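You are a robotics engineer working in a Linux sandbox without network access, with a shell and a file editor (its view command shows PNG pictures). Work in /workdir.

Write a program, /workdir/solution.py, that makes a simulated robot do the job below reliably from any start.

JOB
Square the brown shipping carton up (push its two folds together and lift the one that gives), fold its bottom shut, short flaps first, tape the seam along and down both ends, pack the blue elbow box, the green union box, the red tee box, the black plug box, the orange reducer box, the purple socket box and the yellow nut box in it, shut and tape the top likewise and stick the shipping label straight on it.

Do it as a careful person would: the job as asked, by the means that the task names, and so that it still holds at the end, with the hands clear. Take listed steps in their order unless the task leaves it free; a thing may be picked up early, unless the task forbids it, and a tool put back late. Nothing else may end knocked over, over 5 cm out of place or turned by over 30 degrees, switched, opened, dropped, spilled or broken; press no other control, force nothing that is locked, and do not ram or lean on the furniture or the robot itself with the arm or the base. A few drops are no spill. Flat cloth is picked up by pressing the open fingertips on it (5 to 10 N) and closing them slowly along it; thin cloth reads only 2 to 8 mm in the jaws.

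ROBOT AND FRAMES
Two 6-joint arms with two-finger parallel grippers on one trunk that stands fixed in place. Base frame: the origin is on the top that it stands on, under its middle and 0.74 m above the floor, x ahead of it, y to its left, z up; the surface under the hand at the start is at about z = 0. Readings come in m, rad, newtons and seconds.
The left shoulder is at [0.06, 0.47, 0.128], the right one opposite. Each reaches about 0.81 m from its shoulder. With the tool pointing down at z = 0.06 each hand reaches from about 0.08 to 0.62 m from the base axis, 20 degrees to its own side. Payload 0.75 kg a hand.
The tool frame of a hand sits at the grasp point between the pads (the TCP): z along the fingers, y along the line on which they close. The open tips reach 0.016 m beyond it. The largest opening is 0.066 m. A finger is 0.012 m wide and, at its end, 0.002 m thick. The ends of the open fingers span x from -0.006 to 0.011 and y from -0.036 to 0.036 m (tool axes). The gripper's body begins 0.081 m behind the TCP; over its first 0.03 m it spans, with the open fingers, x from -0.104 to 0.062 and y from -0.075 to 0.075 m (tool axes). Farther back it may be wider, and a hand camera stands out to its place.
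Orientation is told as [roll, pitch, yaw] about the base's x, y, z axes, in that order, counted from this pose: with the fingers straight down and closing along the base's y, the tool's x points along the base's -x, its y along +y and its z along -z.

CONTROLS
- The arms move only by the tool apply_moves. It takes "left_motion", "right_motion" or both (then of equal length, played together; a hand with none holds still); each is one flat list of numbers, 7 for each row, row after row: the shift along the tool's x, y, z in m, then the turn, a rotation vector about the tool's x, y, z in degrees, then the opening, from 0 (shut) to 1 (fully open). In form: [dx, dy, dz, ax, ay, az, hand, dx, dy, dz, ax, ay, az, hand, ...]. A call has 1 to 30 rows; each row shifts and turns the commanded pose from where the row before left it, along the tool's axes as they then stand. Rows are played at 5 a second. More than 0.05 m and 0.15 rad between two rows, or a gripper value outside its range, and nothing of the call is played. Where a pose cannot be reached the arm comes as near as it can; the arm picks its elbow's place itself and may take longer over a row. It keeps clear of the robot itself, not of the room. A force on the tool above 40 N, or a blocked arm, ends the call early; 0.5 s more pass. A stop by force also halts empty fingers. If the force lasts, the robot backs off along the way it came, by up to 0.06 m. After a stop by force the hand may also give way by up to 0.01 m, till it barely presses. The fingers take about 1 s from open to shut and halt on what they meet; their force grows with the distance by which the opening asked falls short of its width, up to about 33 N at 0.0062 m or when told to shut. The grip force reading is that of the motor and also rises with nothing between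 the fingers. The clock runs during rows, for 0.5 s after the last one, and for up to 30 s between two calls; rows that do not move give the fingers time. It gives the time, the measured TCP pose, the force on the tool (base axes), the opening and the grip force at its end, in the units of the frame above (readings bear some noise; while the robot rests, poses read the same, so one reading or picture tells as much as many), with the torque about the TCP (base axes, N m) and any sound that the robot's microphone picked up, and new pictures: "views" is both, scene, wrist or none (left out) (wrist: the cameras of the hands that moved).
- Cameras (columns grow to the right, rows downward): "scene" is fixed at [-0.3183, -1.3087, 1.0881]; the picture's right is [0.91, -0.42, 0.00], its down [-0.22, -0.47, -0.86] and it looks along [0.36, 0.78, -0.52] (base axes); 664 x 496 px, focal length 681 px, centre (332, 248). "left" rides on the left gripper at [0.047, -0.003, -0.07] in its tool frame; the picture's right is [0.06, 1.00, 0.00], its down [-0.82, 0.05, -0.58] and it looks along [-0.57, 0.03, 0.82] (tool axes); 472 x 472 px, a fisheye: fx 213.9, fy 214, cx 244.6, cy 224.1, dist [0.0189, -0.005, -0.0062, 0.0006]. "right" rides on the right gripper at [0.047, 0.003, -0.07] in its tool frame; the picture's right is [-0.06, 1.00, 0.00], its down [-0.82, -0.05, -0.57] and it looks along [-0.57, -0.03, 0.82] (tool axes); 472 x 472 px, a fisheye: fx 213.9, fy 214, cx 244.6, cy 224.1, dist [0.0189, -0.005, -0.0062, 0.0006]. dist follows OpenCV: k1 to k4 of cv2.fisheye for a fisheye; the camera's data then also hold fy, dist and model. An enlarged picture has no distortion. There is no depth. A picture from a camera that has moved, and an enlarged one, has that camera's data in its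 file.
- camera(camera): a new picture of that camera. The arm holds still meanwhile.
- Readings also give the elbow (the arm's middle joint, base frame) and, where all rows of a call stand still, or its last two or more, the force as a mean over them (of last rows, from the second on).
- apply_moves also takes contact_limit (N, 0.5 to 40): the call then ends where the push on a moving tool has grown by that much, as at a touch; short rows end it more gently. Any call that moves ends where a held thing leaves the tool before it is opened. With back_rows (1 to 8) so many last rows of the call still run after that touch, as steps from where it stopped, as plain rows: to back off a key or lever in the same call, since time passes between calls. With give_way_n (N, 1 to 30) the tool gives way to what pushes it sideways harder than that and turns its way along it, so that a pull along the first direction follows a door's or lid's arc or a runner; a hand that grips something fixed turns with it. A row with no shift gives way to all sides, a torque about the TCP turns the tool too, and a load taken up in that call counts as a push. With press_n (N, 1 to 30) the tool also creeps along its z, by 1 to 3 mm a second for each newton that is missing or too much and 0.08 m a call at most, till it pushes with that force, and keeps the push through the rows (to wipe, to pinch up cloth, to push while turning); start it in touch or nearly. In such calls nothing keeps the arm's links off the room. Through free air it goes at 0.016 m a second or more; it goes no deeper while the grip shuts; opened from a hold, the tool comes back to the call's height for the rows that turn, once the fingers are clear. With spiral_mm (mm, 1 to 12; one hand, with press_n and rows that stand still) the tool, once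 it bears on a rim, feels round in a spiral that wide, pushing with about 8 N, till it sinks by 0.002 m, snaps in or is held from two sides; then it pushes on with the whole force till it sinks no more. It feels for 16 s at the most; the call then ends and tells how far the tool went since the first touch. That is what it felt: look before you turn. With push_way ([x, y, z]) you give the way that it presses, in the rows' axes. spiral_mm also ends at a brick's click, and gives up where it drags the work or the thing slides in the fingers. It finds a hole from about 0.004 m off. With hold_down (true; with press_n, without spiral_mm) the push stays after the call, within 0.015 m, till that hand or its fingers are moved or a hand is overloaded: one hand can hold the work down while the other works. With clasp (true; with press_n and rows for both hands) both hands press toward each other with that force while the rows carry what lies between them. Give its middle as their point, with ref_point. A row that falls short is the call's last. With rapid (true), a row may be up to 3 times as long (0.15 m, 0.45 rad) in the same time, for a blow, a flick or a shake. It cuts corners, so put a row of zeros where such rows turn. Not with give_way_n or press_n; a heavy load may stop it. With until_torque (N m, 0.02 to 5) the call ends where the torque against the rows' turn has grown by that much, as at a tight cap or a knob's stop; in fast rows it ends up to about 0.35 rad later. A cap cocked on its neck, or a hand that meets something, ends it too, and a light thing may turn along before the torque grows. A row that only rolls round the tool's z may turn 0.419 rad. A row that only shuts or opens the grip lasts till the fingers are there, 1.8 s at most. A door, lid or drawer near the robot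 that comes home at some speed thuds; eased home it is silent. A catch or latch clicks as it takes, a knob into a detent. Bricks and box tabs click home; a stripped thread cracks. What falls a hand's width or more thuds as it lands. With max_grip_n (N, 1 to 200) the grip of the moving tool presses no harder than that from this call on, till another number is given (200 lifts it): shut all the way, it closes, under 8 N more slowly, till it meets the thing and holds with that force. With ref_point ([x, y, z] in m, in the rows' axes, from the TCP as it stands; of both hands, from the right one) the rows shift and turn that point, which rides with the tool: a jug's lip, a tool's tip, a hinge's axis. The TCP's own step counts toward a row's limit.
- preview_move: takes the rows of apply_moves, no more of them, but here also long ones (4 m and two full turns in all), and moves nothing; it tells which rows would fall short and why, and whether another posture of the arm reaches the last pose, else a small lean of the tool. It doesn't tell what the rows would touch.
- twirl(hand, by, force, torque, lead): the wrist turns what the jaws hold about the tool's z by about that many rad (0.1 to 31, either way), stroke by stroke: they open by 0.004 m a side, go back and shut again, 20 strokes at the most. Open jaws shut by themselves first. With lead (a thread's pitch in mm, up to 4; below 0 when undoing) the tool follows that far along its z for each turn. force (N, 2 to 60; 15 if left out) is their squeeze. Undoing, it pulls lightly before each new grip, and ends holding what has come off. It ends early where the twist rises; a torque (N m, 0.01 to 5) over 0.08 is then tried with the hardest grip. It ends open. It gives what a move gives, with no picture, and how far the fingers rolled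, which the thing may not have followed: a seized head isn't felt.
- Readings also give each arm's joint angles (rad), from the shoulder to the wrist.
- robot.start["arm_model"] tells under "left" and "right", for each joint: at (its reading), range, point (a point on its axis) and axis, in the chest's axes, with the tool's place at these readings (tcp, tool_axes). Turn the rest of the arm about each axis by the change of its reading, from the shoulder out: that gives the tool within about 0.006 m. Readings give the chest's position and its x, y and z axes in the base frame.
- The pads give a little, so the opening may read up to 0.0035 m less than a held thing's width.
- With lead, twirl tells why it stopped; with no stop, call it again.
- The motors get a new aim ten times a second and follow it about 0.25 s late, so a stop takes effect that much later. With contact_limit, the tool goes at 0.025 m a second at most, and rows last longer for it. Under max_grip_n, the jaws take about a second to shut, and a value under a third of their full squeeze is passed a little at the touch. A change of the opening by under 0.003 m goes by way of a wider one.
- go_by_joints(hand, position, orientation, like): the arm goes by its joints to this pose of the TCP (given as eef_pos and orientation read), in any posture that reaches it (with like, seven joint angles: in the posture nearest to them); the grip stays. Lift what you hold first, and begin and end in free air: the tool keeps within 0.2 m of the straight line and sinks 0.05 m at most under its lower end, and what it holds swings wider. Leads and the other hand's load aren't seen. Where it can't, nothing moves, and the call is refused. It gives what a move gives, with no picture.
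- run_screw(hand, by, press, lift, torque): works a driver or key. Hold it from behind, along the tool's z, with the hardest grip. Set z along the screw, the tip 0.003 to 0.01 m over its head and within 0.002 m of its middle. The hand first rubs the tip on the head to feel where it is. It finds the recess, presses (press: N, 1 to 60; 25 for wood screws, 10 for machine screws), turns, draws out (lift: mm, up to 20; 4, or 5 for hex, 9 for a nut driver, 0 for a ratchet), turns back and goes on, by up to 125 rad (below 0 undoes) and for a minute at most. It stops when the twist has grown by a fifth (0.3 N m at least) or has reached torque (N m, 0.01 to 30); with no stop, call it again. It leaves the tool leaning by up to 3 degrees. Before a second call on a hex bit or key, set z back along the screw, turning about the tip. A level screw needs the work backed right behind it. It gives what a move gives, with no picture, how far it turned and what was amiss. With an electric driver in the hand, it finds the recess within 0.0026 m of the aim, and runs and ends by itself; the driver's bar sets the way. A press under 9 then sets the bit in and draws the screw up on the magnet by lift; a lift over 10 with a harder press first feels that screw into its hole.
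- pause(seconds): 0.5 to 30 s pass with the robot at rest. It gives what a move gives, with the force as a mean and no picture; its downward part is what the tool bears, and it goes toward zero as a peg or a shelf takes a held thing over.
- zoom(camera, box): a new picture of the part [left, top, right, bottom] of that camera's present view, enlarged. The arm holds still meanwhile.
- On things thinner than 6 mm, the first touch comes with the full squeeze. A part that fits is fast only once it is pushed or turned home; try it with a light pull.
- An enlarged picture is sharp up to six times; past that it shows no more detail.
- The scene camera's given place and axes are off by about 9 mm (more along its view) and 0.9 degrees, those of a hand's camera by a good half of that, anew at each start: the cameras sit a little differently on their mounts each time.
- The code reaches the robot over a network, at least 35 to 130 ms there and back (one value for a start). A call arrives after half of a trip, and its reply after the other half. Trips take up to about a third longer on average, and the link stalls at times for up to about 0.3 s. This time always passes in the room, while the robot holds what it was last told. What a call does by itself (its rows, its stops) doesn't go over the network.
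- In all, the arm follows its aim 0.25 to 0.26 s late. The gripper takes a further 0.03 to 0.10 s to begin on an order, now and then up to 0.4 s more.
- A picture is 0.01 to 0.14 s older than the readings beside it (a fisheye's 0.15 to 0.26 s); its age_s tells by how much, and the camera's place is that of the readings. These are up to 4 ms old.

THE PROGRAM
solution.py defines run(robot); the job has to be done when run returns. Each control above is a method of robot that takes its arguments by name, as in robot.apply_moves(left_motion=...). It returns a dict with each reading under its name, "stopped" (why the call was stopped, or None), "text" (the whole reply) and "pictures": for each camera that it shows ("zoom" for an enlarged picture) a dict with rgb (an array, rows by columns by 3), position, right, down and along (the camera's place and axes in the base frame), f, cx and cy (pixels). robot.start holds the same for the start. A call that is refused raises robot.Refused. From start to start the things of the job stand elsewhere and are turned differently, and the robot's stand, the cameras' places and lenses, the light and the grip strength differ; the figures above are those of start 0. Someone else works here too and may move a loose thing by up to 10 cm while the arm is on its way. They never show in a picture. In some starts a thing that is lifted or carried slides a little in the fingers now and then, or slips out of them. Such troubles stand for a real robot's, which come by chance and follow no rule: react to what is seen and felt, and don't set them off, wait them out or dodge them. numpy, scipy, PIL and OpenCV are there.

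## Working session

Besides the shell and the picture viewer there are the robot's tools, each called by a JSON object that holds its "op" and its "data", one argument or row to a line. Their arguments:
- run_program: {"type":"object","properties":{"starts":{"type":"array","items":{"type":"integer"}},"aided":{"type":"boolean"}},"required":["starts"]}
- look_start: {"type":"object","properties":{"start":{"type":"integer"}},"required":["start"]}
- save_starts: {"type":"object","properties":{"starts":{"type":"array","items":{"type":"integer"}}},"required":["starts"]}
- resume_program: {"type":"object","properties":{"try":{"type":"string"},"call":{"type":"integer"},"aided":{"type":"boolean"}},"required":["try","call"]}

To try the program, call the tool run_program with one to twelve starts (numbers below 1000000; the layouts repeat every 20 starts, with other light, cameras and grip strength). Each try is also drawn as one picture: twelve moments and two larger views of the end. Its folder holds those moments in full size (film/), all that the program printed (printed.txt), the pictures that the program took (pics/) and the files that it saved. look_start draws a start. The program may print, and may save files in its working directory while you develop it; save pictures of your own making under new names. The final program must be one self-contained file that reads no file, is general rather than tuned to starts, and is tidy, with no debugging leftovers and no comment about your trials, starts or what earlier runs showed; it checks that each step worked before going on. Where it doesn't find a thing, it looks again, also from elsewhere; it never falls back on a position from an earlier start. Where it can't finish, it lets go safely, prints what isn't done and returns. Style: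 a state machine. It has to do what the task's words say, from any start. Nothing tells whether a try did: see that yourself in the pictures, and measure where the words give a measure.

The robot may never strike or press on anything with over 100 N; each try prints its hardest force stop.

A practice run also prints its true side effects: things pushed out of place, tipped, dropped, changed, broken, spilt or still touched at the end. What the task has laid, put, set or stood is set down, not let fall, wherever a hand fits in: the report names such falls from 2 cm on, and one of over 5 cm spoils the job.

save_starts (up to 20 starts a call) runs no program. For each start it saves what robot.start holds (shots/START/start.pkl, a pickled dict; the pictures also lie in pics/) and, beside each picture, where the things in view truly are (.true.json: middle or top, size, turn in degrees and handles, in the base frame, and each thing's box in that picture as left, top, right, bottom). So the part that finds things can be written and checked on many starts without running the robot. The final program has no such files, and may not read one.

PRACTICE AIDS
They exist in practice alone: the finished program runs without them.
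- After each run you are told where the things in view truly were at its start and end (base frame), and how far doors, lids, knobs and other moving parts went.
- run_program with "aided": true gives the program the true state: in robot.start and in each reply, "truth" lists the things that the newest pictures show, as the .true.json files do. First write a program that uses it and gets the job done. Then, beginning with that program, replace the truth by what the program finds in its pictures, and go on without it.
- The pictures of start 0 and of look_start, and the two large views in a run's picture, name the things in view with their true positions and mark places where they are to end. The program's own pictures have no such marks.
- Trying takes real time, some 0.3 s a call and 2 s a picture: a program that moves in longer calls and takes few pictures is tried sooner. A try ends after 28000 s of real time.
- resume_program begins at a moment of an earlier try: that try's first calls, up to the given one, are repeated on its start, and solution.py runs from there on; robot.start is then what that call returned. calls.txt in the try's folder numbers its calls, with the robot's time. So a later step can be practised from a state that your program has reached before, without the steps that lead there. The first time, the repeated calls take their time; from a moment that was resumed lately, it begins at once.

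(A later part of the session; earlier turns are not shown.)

```bash
cd /workdir; ls; wc -l src/*.py; cat tmp/cfg.json
```

```text
__pycache__
build.sh
dev
mk.sh
pics
runs
shots
solution.py
src
start0
tmp
   101 src/a_geometry.py
   117 src/b_arm.py
   170 src/c_things.py
   170 src/d_belief.py
   386 src/e_view.py
   404 src/f_arms.py
   203 src/g_eyes.py
   184 src/h_handwork.py
    83 src/i_survey.py
   209 src/j_boxes.py
   240 src/k_squaring.py
   212 src/l_flaps.py
   140 src/m_tape.py
   101 src/n_turning.py
    61 src/o_packing.py
    77 src/p_label.py
   151 src/y_job.py
   183 src/z_dev.py
  3192 total
{"truth":1,"snap":["hook","edge","down","cut7","carry","lay","near"],"stop":["splay"]}
```

```bash
cd /workdir; cat src/m_tape.py; cat src/y_job.py
```

```text
# ---------------------------------------------------------------- taping

GUN_GRIP, GUN_OPENING, HANDLE = np.array([-0.053, -0.017, 0]), 0.046, 0.024
GUN_IN_HAND = turn(1, 25 * DEG) @ FINGERS_DOWN @ HALF_ROLL
GUN_HELD = as_state(-GUN_IN_HAND.T @ GUN_GRIP, GUN_IN_HAND.T)
GUN_UPRIGHT = np.column_stack([-Z, X, -Y])
GUN_CORNERS = np.vstack([solid.corners + place for solid, place in zip(MODELS["gun"].solids, MODELS["gun"].places)])
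GUN_WAYS = [(abs(turned) / 60 + abs(swivel) / 400, turned, swivel, toward) for turned in (0, 4, -4, 8, -8, 13, -13, 18, -18)
            for swivel, toward in ((0, -90), (0, 90), (-60, -30), (-80, 0), (65, 20))]


def gun_rising(p, G, swivel, toward):
    """Poses of the gun from lying flat to hanging free. Lifted flat it would twist in the pads,
    so it is swivelled to suit the wrist and tipped over while the bench still bears it."""
    swivelled = turn(2, swivel * DEG) @ G
    axis = cross(Z, heading(azimuth_of(swivelled[:, 0]) + toward))
    axes = [turn(2, share * swivel * DEG) @ G for share in (0, 0.33, 0.66, 1)]
    axes += [rot(axis * angle * DEG) @ swivelled for angle in (16, 32, 48, 64)]
    poses = [(p * FLAT + (0.002 - (GUN_CORNERS @ R.T)[:, 2].min()) * Z, R) for R in axes]
    return poses + [(poses[-1][0] + 0.06 * Z, axes[-1])]


class Taping(Folding):
    def gun_grip(self, hand, turned, swivel, toward):
        """Take the lying gun by its handle; the closing fingers may turn it a little."""
        p, G = self.belief.pose("gun")
        point, G = p + G @ GUN_GRIP, turn(2, turned * DEG) @ G
        R = G @ GUN_IN_HAND
        return {"hover": [Pose(point - 0.1 * R[:, 2], R, GUN_OPENING)],
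                "down": [Pose(point - back * R[:, 2], R, GUN_OPENING) for back in (0.04, 0)],
                "lift": [Pose(p + G @ GUN_GRIP, G @ GUN_IN_HAND, 0.0)
                         for p, G in gun_rising(point - G @ GUN_GRIP, G, swivel, toward)]}

    def pick_gun(self):
        arms, belief = self.arms, self.belief
        self.inspect("gun", ["right"])
        options = self.options(self.gun_grip, {"right": GUN_WAYS})["right"]
        with belief.supposing():
            belief["gun"][:], belief.holder["gun"] = GUN_HELD, "right"
            choices = arms.rate("right", options, Room(arms, "right", other=False), least=0.006)
        script = self.prepare("gun", self.gun_grip, {"right": [(-choice.score, *choice.option[2]) for choice in choices[:4]]})
        if "gun" not in self.dropped and (self.gun_home is None or norm(belief.pose("gun")[0] - self.gun_left_at) > 0.025):
            self.gun_home = belief.pose("gun")
        script.run("down", step=0.015, slack=0.009)
        arms.grip(right=0.0)
        if not HANDLE - 0.006 < arms.width("right") < HANDLE + 0.005:
            arms.grip(right=GUN_OPENING)
            belief.loosen("gun", JUST_FOUND)
            raise Trouble("the gun's handle was missed")
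        arms.hold("gun", "right", np.zeros(6))
        belief.set("gun", GUN_HELD, [0.003, 0.0005, 0.002, 0.004, 0.01, 0.01])
        script.run("lift", step=0.012)

    def doubt_gun(self, angle):
        """The gun can pivot between the pads."""
        state = self.belief["gun"]
        self.belief.loosen("gun", [0.002, 0, 0.002])
        self.belief.stretch("gun", np.r_[cross(Y, state[:3]), 0, 0, 1] * angle * DEG)

    def gun_return(self, hand, turned, swivel, toward):
        p, G = self.gun_home
        hover, *down = [self.holding("gun", *pose) for pose in gun_rising(p, turn(2, turned * DEG) @ G, swivel, toward)[::-1]]
        opened = down[-1]._replace(opening=GUN_OPENING)
        return {"hover": [hover], "down": down, "open": [opened] * 2, "leave": [opened._replace(p=opened.p - 0.1 * opened.R[:, 2])]}

    def put_gun_back(self):
        belief = self.belief
        self.doubt_gun(6)
        script = self.prepare("gun", self.gun_return, {"right": GUN_WAYS})
        script.run("down", step=0.012)
        belief.let_go("gun", JUST_FOUND)
        belief.set("gun", as_state(self.gun_home[0], turn(2, script.variants["right"][0] * DEG) @ self.gun_home[1]), JUST_FOUND)
        script.run("open", "leave", step=0.02)
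        if not self.glance("gun", ["right"]).confirms("gun"):
            self.inspect("gun", ["right"])
        self.gun_left_at = belief.pose("gun")[0]
        self.dropped.discard("gun")

    def stroking(self, hand, flip=0, azimuth=0, aside=0, pitch=45):
        """The roller runs up the far end, along the seam and down the near end, where the blade cuts the tape.
        The left hand first holds the flaps shut, and then the carton down."""
        site = self.site("left")
        if hand == "right":
            def at(s, z, tilt=0):
                G = site.R @ turn(1, -tilt * DEG) @ GUN_UPRIGHT
                return self.holding("gun", site.top(s, 0, ROLLER_RADIUS + 0.001 + z) - G @ ROLLER, G)

            return {"hover": [at(0.17, 0.06)], "hold": [], "lower": [at(0.15, 0), at(0.141, -0.052)],
                    "touch": [at(0.126, -0.052), at(0.104, -0.052)], "climb": [at(0.106, -0.02), at(0.112, -0.006)],
                    "edge": [at(0.112, 0.003), at(0.1, 0), at(0.075, -0.012)], "aside": [],
                    "along": [at(-0.08, -0.012)], "anchor": [],
                    "over": [at(-0.105, -0.012, 12), at(-0.12, -0.011, 18)],
                    "tilt": [at(-0.127, -0.013, 28), at(-0.125, -0.016, 42), at(-0.116, -0.022, 55)],
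                    "down": [at(-0.11, -0.04, 56), at(-0.11, -0.052, 56)],
                    "cut": [at(-0.112, -0.054, 42)], "cut2": [at(-0.112, -0.056, 30)], "cut3": [at(-0.114, -0.056, 20)],
                    "cut4": [at(-0.15, -0.056, 28)], "cut5": [at(-0.15, -0.01, 24)], "cut6": [at(-0.15, 0.04, 20)],
                    "cut7": [at(-0.12, 0.07, 10)],
                    "leave": [at(-0.06, 0.09, 0)]}
        first = np.clip(self.folds()[0].min(), 42, 90)

        def across(fold, lift=0.0):
            inward, up = swung(fold, 0.055, 0.003)
            return tip_pose(site.by_long(HALF, up + lift + 0.005, 0), site.axes(azimuth, 60, 180 * flip),
                            min(FULL_OPENING, 2 * (HALF - inward) - 0.003))

        def beside(z, out=0.0):
            return tip_pose(site.top(0.02, 0.058 + out, z), site.axes(aside, pitch, 180 * flip), 0.0)

        return {"hover": [across(first, 0.05)],
                "hold": [across(first, 0.01), across(first), across((first + 90) / 2), across(90), across(90, -0.012)],
                "aside": [across(90, 0.02), across(90, 0.06), beside(0.06, 0.025)],
                "anchor": [beside(0.02), beside(-0.013)], "leave": [beside(0.06, 0.025)]}

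    STROKES = {"right": [(0,)], "left": [(abs(azimuth) / 150 + abs(aside + 50) / 150 + (pitch - 45) / 150, flip, azimuth, aside, pitch)
                                         for flip in (0, 1) for azimuth in (0, -12) for aside in (-50, -65, -35) for pitch in (45, 57)]}

    def tape(self):
        arms = self.arms
        self.doubt_gun(8)
        script = self.prepare("carton", self.stroking, self.STROKES, UPPER_FLAPS)
        if "gun" in self.eyes.unsure:
            raise Trouble("the gun does not sit in the fingers as it should")
        self.expect_flaps(90, 90, 89, doubt=1, shift=0.006)
        script.run("hold", step=0.01, slack=0.02)
        script.run("lower", step=0.02, slack=0.015)
        arms.heard = ""
        script.run("touch", "climb", step=0.008)
        if "rip" not in arms.heard:
            script.run("lower", "hover", step=0.016)
            raise Trouble("the tape did not take on the far end")
        script.run("edge", step=0.008)
        script.run("aside", step=0.02)
        script.run("along", "anchor", "over", "tilt", "down", step=0.008)
        script.run("cut", "cut2", "cut3", "cut4", "cut5", "cut6", "cut7", step=0.012)
        script.run("leave", step=0.02)
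        self.review()
        if "rip" not in arms.heard or "snap" not in arms.heard or self.folds()[0].min() < 80:
            raise Trouble("the tape did not take")


# ---------------------------------------------------------------- the job

class Job(Labelling):
    """A state machine: each state does one step, checks it, and names the next state."""

    TRIES = 5

    def __init__(self, robot):
        super().__init__(robot)
        self.state, self.failures, self.rounds = "survey", collections.Counter(), 0
        self.side, self.taped, self.dropped = "bottom", set(), set()
        self.packed, self.goal_place = self.eyes.stowed, WORK_PLACE
        self.gun_home = self.gun_left_at = None

    def do_survey(self):
        self.survey()
        return "make_room"

    def do_make_room(self):
        self.goal_place = self.best_place(("fold", "tape"), False, boxes=())
        self.make_room()
        return "square"

    def do_square(self):
        if self.belief["carton"][SKEW] < SQUARE_ENOUGH * DEG:
            self.square()
        return "stand_up"

    def do_stand_up(self):
        if abs(self.belief["carton"][4]) > 10 * DEG:
            self.stand_up()
        return "fold"

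    def do_fold(self):
        self.rounds += 1
        if self.rounds > 14:
            raise Trouble("the flaps do not stay folded")
        if self.folded():
            self.suit_carton_to("tape")
            return "take_gun"
        self.suit_carton_to("fold", "tape")
        self.fold_next(self.rounds)
        return "fold"

    def do_take_gun(self):
        self.pick_gun()
        return "return_gun" if self.side in self.taped else "tape"

    def do_tape(self):
        if "gun" not in self.belief.holder:
            return "take_gun"
        self.tape()
        self.taped.add(self.side)
        return "return_gun"

    def do_return_gun(self):
        if "gun" not in self.belief.holder:
            return "take_gun"
        self.put_gun_back()
        return "turn_over" if self.side == "bottom" else "take_label"

    def do_turn_over(self):
        if not self.upright():
            self.goal_place = self.best_place(("fold", "tape"), True)
            self.carry_carton((1, -1))
            return "turn_over"
        self.side, self.rounds = "top", 0
        self.eyes.floors = (0, CARTON_FLOOR, CARTON_FLOOR + BOX_SIZE[2])
        return "splay"

    def do_splay(self):
        self.suit_carton_to("fold", "tape")
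        self.bend_long(-85, SPLAYED, hold=10)
        if self.folds()[0].max() > -30:
            raise Trouble("the long flaps do not stay open")
        self.rest("right")
        return "pack"

    def do_pack(self):
        name = next((name for name in BOXES if name not in self.packed), None)
        if name is None:
            self.belief.absent.update(BOXES)
            return "fold"
        if not self.in_carton(name):
            self.pack_box(name)
        if self.in_carton(name):
            self.packed.append(name)
            self.failures.pop(self.task(), None)
        return "pack"

    def do_take_label(self):
        self.pick_label()
        return "stick_label"

    def do_stick_label(self):
        self.stick_label()
        return "finish"

    def do_finish(self):
        self.rest(*HANDS)
        self.inspect("label")
        self.rest(*HANDS)
        return "done"

    def task(self):
        return f"{self.state} ({self.side})"

    def lose(self, name):
        """A thing has fallen; it may lie anywhere, any way up."""
        hand = self.belief.holder[name]
        self.belief.let_go(name, JUST_FOUND)
        self.belief[name][2] = min(self.belief[name][2], 0.03)
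        self.dropped.add(name)
        self.eyes.unsure.add(name)
        self.eyes.tumbled.add(name)
        self.arms.grip(**{hand: FULL_OPENING})

    def recover(self):
        """Get the hands clear after trouble, and doubt what they may have pushed."""
        for h in HANDS:
            if not self.belief.held_by(h) and self.arms.width(h) > self.arms.opening[h] + 0.0015:
                self.arms.grip(**{h: self.arms.width(h) + 0.015})
        for h in HANDS:
            if Room(self.arms, h).gaps(self.arms.posture(h))[0] < 0.02:
                self.withdraw(h)
        if "carton" in self.belief:
            self.belief.loosen("carton", carton_noise(0.005, 3))
            self.eyes.unsure.add("carton")

    def step(self):
        try:
            if "carton" in self.eyes.unsure and self.state != "survey":
                self.inspect("carton", [h for h in HANDS if not self.belief.held_by(h)], self.eyes.doubts)
            self.state = getattr(self, "do_" + self.state)()
        except (Trouble, self.robot.Refused) as trouble:
            self.failures[self.task()] += 1
            print(f"{self.task()}: {trouble}")
            if isinstance(trouble, Slipped):
                self.lose(trouble.name)
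            self.recover()
            if self.failures[self.task()] >= self.TRIES:
                print("Not done:", self.state)
                self.state = "done"

    def run(self):
        while self.state != "done":
            self.step()


def run(robot):
    Job(robot).run()
```

{"op": "resume_program", "data": {
  "try": "062_start7",
  "call": 180,
  "aided": true
}}

```text
start 7: the program ran to its end; ended at 468 s after 73 calls; force stops 0; side effects: oc gun is still touched; picture: runs/067_start7/film.png
truly, at the start (base frame, m): brown shipping carton middle [0.316, 0.112, 0.002], turned -82.0 degrees; blue elbow box middle [0.144, 0.215, 0.018], turned -134.0 degrees; brown shipping carton inside top [0.272, 0.105, 0.079], turned -82.0 degrees; green union box middle [0.438, 0.267, 0.018], turned -160.0 degrees; red tee box middle [0.499, 0.354, 0.018], turned 154.0 degrees; black plug box middle [0.404, 0.491, 0.018], turned 49.0 degrees; orange reducer box middle [0.1, 0.298, 0.018], turned -158.0 degrees; purple socket box middle [0.275, 0.377, 0.018], turned 20.0 degrees; yellow nut box middle [0.305, 0.284, 0.018], turned -18.0 degrees; shipping label middle [0.214, -0.229, 0.075], turned -85.0 degrees; red tape gun middle [0.377, -0.402, 0.029], turned 4.0 degrees; label feeder middle [0.24, -0.227, 0.038], turned -85.0 degrees; brown shipping carton left wall middle [0.312, 0.146, 0.008], turned to 2.0 degrees (shut 90.0, open 0.0); brown shipping carton left bottom flap middle [0.228, 0.135, 0.008], turned to 0.0 degrees (shut 90.0, open 0.0); brown shipping carton left top flap middle [0.396, 0.158, 0.008], turned to 0.0 degrees (shut 90.0, open 0.0); brown shipping carton front bottom flap middle [0.229, 0.099,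 0.002], turned to 0.0 degrees (shut 90.0, open 0.0)
truly, at the end (base frame, m): brown shipping carton middle [0.291, -0.055, 0.127], turned -51.0 degrees; blue elbow box middle [0.084, 0.176, 0.018], turned -59.0 degrees; brown shipping carton inside top [0.351, -0.007, 0.171], turned -51.0 degrees; green union box middle [0.446, 0.282, 0.018], turned 150.0 degrees; red tee box middle [0.499, 0.354, 0.018], turned 154.0 degrees; black plug box middle [0.404, 0.491, 0.018], turned 49.0 degrees; orange reducer box middle [0.1, 0.298, 0.018], turned -158.0 degrees; purple socket box middle [0.275, 0.377, 0.018], turned 20.0 degrees; yellow nut box middle [0.372, 0.339, 0.018], turned 1.0 degrees; shipping label middle [0.214, -0.229, 0.075], turned -85.0 degrees; red tape gun middle [0.495, -0.176, 0.382], turned 49.0 degrees; brown shipping carton back bottom flap middle [0.392, 0.017, 0.2], turned to 52.8 degrees (shut 90.0, open 0.0); brown shipping carton front bottom flap middle [0.315, -0.036, 0.2], turned to 52.8 degrees (shut 90.0, open 0.0); brown shipping carton left bottom flap middle [0.306, 0.048, 0.174], turned to 88.7 degrees (shut 90.0, open 0.0); brown shipping carton right bottom flap middle [0.401, -0.066, 0.174], turned to 88.7 degrees (shut 90.0, open 0.0); brown shipping carton back wall middle [0.415, 0.036, 0.127], turned to 92.5 degrees (shut 90.0, open 0.0)
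truly, parts that move: brown shipping carton left wall turns from 90 (shut) to 0 (open) degrees: 2 at the start, 2 to 88.4 on the way, 87.5 at the end; brown shipping carton left bottom flap turns from 90 (shut) to 0 (open) degrees: 0 at the start, -1.5 to 101.1 on the way, 88.7 at the end; brown shipping carton left top flap turns from 90 (shut) to 0 (open) degrees: 0 at the start, 0 to 0 on the way, 0 at the end; brown shipping carton front bottom flap turns from 90 (shut) to 0 (open) degrees: 0 at the start, 0 to 90.3 on the way, 52.8 at the end; brown shipping carton right bottom flap turns from 90 (shut) to 0 (open) degrees: 0 at the start, 0 to 102 on the way, 88.7 at the end; brown shipping carton back bottom flap turns from 90 (shut) to 0 (open) degrees: 1 at the start, 0 to 90.3 on the way, 52.8 at the end; brown shipping carton right wall turns from 90 (shut) to 0 (open) degrees: 88.4 at the start, 87.4 to 88.4 on the way, 87.5 at the end; brown shipping carton back wall turns from 90 (shut) to 0 (open) degrees: 91.6 at the start, 91.6 to 92.6 on the way, 92.5 at the end
tape (bottom): the gun does not sit in the fingers as it should
tape (bottom): the gun does not sit in the fingers as it should
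Not done: tape
```

```bash
cd /workdir; cat dev/lg.sh; cut -c1-220 runs/067_start7/log.txt | tail -90; ls runs/067_start7 runs/067_start7/looks
```

```text
#!/bin/bash
# lg.sh run_start from to [width] : compact log lines between call numbers
awk -v a=${2:-0} -v b=${3:-99999} '{n=substr($1,2)+0; if(n>=a&&n<=b)print}' /workdir/runs/$1/log.txt | sed -e 's/TRUE None yawNone tiltNone aNone//; s/TRUE None/T/; s/TRUE/T/; s/yawNone tiltNone//; s/aNone//; s/  */ /g; s/\[ /[/g; s/hardest press of base, trunk or arm so far/HP/; s/the readings are from after the stop//g; s/the commanded pose is now the measured one//g' | grep -v "apply_moves stops so far: [0-9]* *$" | cut -c1-${4:-170}
#180 t316 ===== fold cpu 1 pics 0 real 0
#180 t316   go l 0.98 [0, 0, 45, 52] q[-1.1 -0.3  1.9  0.   0.9  0.7] r 0.96 [0, 0, 45, 52] q[ 0.5  0.5  0.9  0.7  1.8 -0.7]
#188 t324 look lrs 4.0s car 402/436 bla 6/9 
#188 t324       carton [352  -2 126] [-58   0   0] sk90 up[ 1  0  0 -1] | TRUE [352  -3 127] yaw-57.0 tilt90 a88 
#189 t329    meet  l[-1  1 -2] w0 r[-1  0  0] w0 TRUE [352  -3 127] yaw-57.0 tilt90 a88 
#190 t333    fold  l[1 0 3] w0 r[1 0 3] w0 TRUE [354  -4 126] yaw-56.0 tilt90 a88 lB98 rB99
#192 t344    leave  l[1 2 2] w0 r[ 0 -2 -1] w0 TRUE [354  -4 127] yaw-56.0 tilt90 a88 lB59 rB60
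#195 t344 look lrs 0.6s car 469/498 
#195 t344       carton [354  -3 126] [-55   0   0] sk88 up[ 1 60  0 59] | TRUE [354  -4 127] yaw-56.0 tilt90 a88 lB59 rB60
#195 t344 ===== fold cpu 7 pics 6 real 65
#195 t344   go l 0.99 [0, 0, 38] q[-0.8 -0.3  2.  -0.3  0.5  0.8] r 0.98 [0, 0, 38] q[ 0.5  0.3  1.3  0.9  1.7 -0.8]
#200 t349 look lrs 0.4s car 417/465 
#200 t349       carton [354  -3 126] [-56   0   0] sk88 up[ 1 60  0 59] | TRUE [354  -4 127] yaw-56.0 tilt90 a88 lB59 rB60
#201 t351    hover  l[ 0  1 -2] w46 r[ 1 -1 -1] w66 TRUE [354  -4 127] yaw-56.0 tilt90 a88 lB59 rB60
#202 t354    short  l[ 0 -1  7] w46 r[0 0 1] w66 TRUE [354  -3 126] yaw-56.0 tilt90 a88 lB96 rB98
#203 t356    brace  l[9 6 5] w47 r[-3 -2  2] w66 TRUE [356  -4 126] yaw-54.0 tilt90 a87 bB4 fB12 lB96 rB97
#204 t357    start  r[-5 -3  1] w66 TRUE [361  -2 126] yaw-53.0 tilt90 a87 bB6 fB27 lB96 rB97
#205 t361    fold  r[-1  2 11] w44 TRUE [353  -8 126] yaw-52.0 tilt90 a87 bB3 fB90 lB96 rB90
#207 t367    ease  r[-2 -2 -1] w55 TRUE [352 -10 126] yaw-52.0 tilt90 a88 bB2 fB56 lB96 rB86
#208 t370    leave  l[ 1  2 -1] w46 r[-2  0 -3] w55 TRUE [352 -10 127] yaw-52.0 tilt90 a87 fB49 lB89 rB85
#211 t370 look lrs 3.7s car 320/365 
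#211 t370       carton [353 -10 126] [-52   0   0] sk87 up[47 83 -1 88] | TRUE [352 -11 127] yaw-52.0 tilt90 a87 fB49 lB89 rB85
#211 t370 ===== fold cpu 13 pics 12 real 138
#211 t370   go l 0.96 [0, 0, 38] q[-0.6  0.3  1.3 -0.8  1.2  2. ] r 0.97 [1, 0, 38] q[0.6 0.2 1.6 0.9 1.5 1. ]
#216 t382 look lrs 0.3s car 293/334 
#216 t382       carton [352 -11 126] [-52   0   0] sk87 up[47 83 -1 88] | TRUE [352 -10 127] yaw-52.0 tilt90 a87 fB49 lB89 rB85
#217 t384    meet  l[1 2 1] w0 r[0 1 0] w64 TRUE [351 -12 127] yaw-52.0 tilt90 a87 fB49 lB89 rB85
#218 t387    hook  r[-3  2 11] w53 TRUE [353 -10 126] yaw-51.0 tilt90 a87 fB90 lB90 rB90
#219 t387       snap hook TRUE [353 -10 126] yaw-51.0 tilt90 a87 fB90 lB90 rB90
#220 t390    rise  l[1 2 1] w0 TRUE [353 -10 126] yaw-51.0 tilt90 a87 fB90 lB90 rB90
#221 t393    fold  l[ 0 -2 14] w0 TRUE [353 -10 126] yaw-51.0 tilt90 a87 bB90 fB90 lB90 rB90
#223 t416    leave  l[ 2  1 -1] w0 r[ 1 -2 -3] w64 TRUE [353 -10 127] yaw-51.0 tilt90 a88 bB53 fB53 lB89 rB89
#226 t416 look lrs 0.5s car 295/319 
#226 t416       carton [352  -9 126] [-52   0   0] sk88 up[52 89 52 86] | TRUE [353 -10 127] yaw-51.0 tilt90 a88 bB53 fB53 lB89 rB89
#226 t416 ===== fold cpu 15 pics 19 real 250
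#226 t416 ===== take_gun cpu 15 pics 19 real 250
#226 t416   go r 0.96  q[ 0.3 -0.9  2.4 -0.   1.2  0.1]
#230 t421 look rs 0.4s car 225/245 yel 8/13 
#230 t421       carton [352  -9 126] [-52   0   0] sk88 up[52 88 52 85] | TRUE [353 -10 127] yaw-51.0 tilt90 a88 bB53 fB53 lB89 rB89
#230 t421   go r 0.54 [-18, -60, -30] q[ 0.   0.2  1.8  0.1  1.6 -2.9]
#234 t428 look rs 0.2s car 221/234 yel 8/13 
#234 t428       carton [352 -10 126] [-52   0   0] sk88 up[52 88 52 86] | TRUE [353 -10 127] yaw-51.0 tilt90 a88 bB53 fB53 lB89 rB89
#235 t431    down  r[0 1 3] w46 TRUE [353 -10 127] yaw-51.0 tilt90 a88 bB53 fB53 lB89 rB89
#236 t431       snap down TRUE [353 -10 127] yaw-51.0 tilt90 a88 bB53 fB53 lB89 rB89
#239 t441    lift  r[-1 -1 -3] w22 TRUE [353 -10 127] yaw-51.0 tilt90 a88 bB53 fB53 lB89 rB89
#239 t441 ===== tape cpu 17 pics 24 real 314
#239 t441   go l 0.96 [0, 0, -50, 45] q[-1.1  0.4  0.9  0.1  1.3 -0.2] r 0.92 [] q[ 0.6 -0.1  1.9 -0.1 -0.7  0.1]
#246 t460 look rls 1.9s car 294/318 UNSURE ['gun']
#246 t460       carton [352  -9 126] [-51   0   0] sk88 up[52 88 52 88] | TRUE [353 -10 127] yaw-51.0 tilt90 a88 bB53 fB53 lB89 rB89
#246 t460 TROUBLE tape:2602 < do_tape:2911 :: the gun does not sit in the fingers as it should
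#246 t460 ===== tape cpu 19 pics 27 real 358
#246 t460   go l 0.99  q[-1.  -0.1  1.4 -0.   1.3  0. ]
#249 t464 look ls 1.1s car 345/363 UNSURE ['gun']
#249 t464       carton [352  -9 126] [-51   0   0] sk88 up[52 87 52 87] | TRUE [353 -10 127] yaw-51.0 tilt90 a88 bB53 fB53 lB89
#249 t464   go l 0.99 [0, 0, -50, 45] q[-1.1  0.4  0.9  0.1  1.3 -0.2] r 1.00 [] q[ 0.6 -0.   1.9 -0.1 -0.7  0.1]
#253 t468 look rls 1.8s car 305/323 red 12/19 UNSURE ['gun']
#253 t468       carton [352  -9 126] [-51   0   0] sk88 up[52 87 52 87] | TRUE [353 -10 127] yaw-51.0 tilt90 a88 bB53 fB53 lB89 rB89
#253 t468 TROUBLE tape:2602 < do_tape:2911 :: the gun does not sit in the fingers as it should
#253 t468 END cpu 23 pics 32 real 377 {'tape (bottom)': 2}
runs/067_start7:
calls.txt
ck_195_fold.pkl
ck_211_fold.pkl
ck_226_fold.pkl
ck_226_take_gun.pkl
ck_239_tape.pkl
ck_246_tape.pkl
ck_253_done.pkl
film
film.png
log.txt
looks
pics
printed.txt
solution.py

runs/067_start7/looks:
188.pkl
188_l.jpg
188_r.jpg
188_s.jpg
195.pkl
195_l.jpg
195_r.jpg
195_s.jpg
200.pkl
200_l.jpg
200_r.jpg
200_s.jpg
211.pkl
211_l.jpg
211_r.jpg
211_s.jpg
216.pkl
216_l.jpg
216_r.jpg
216_s.jpg
219_hook.jpg
226.pkl
226_l.jpg
226_r.jpg
226_s.jpg
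230.pkl
230_r.jpg
230_s.jpg
234.pkl
234_r.jpg
234_s.jpg
236_down.jpg
246.pkl
246_l.jpg
246_r.jpg
246_s.jpg
249.pkl
249_l.jpg
249_s.jpg
253.pkl
253_l.jpg
253_r.jpg
253_s.jpg
```

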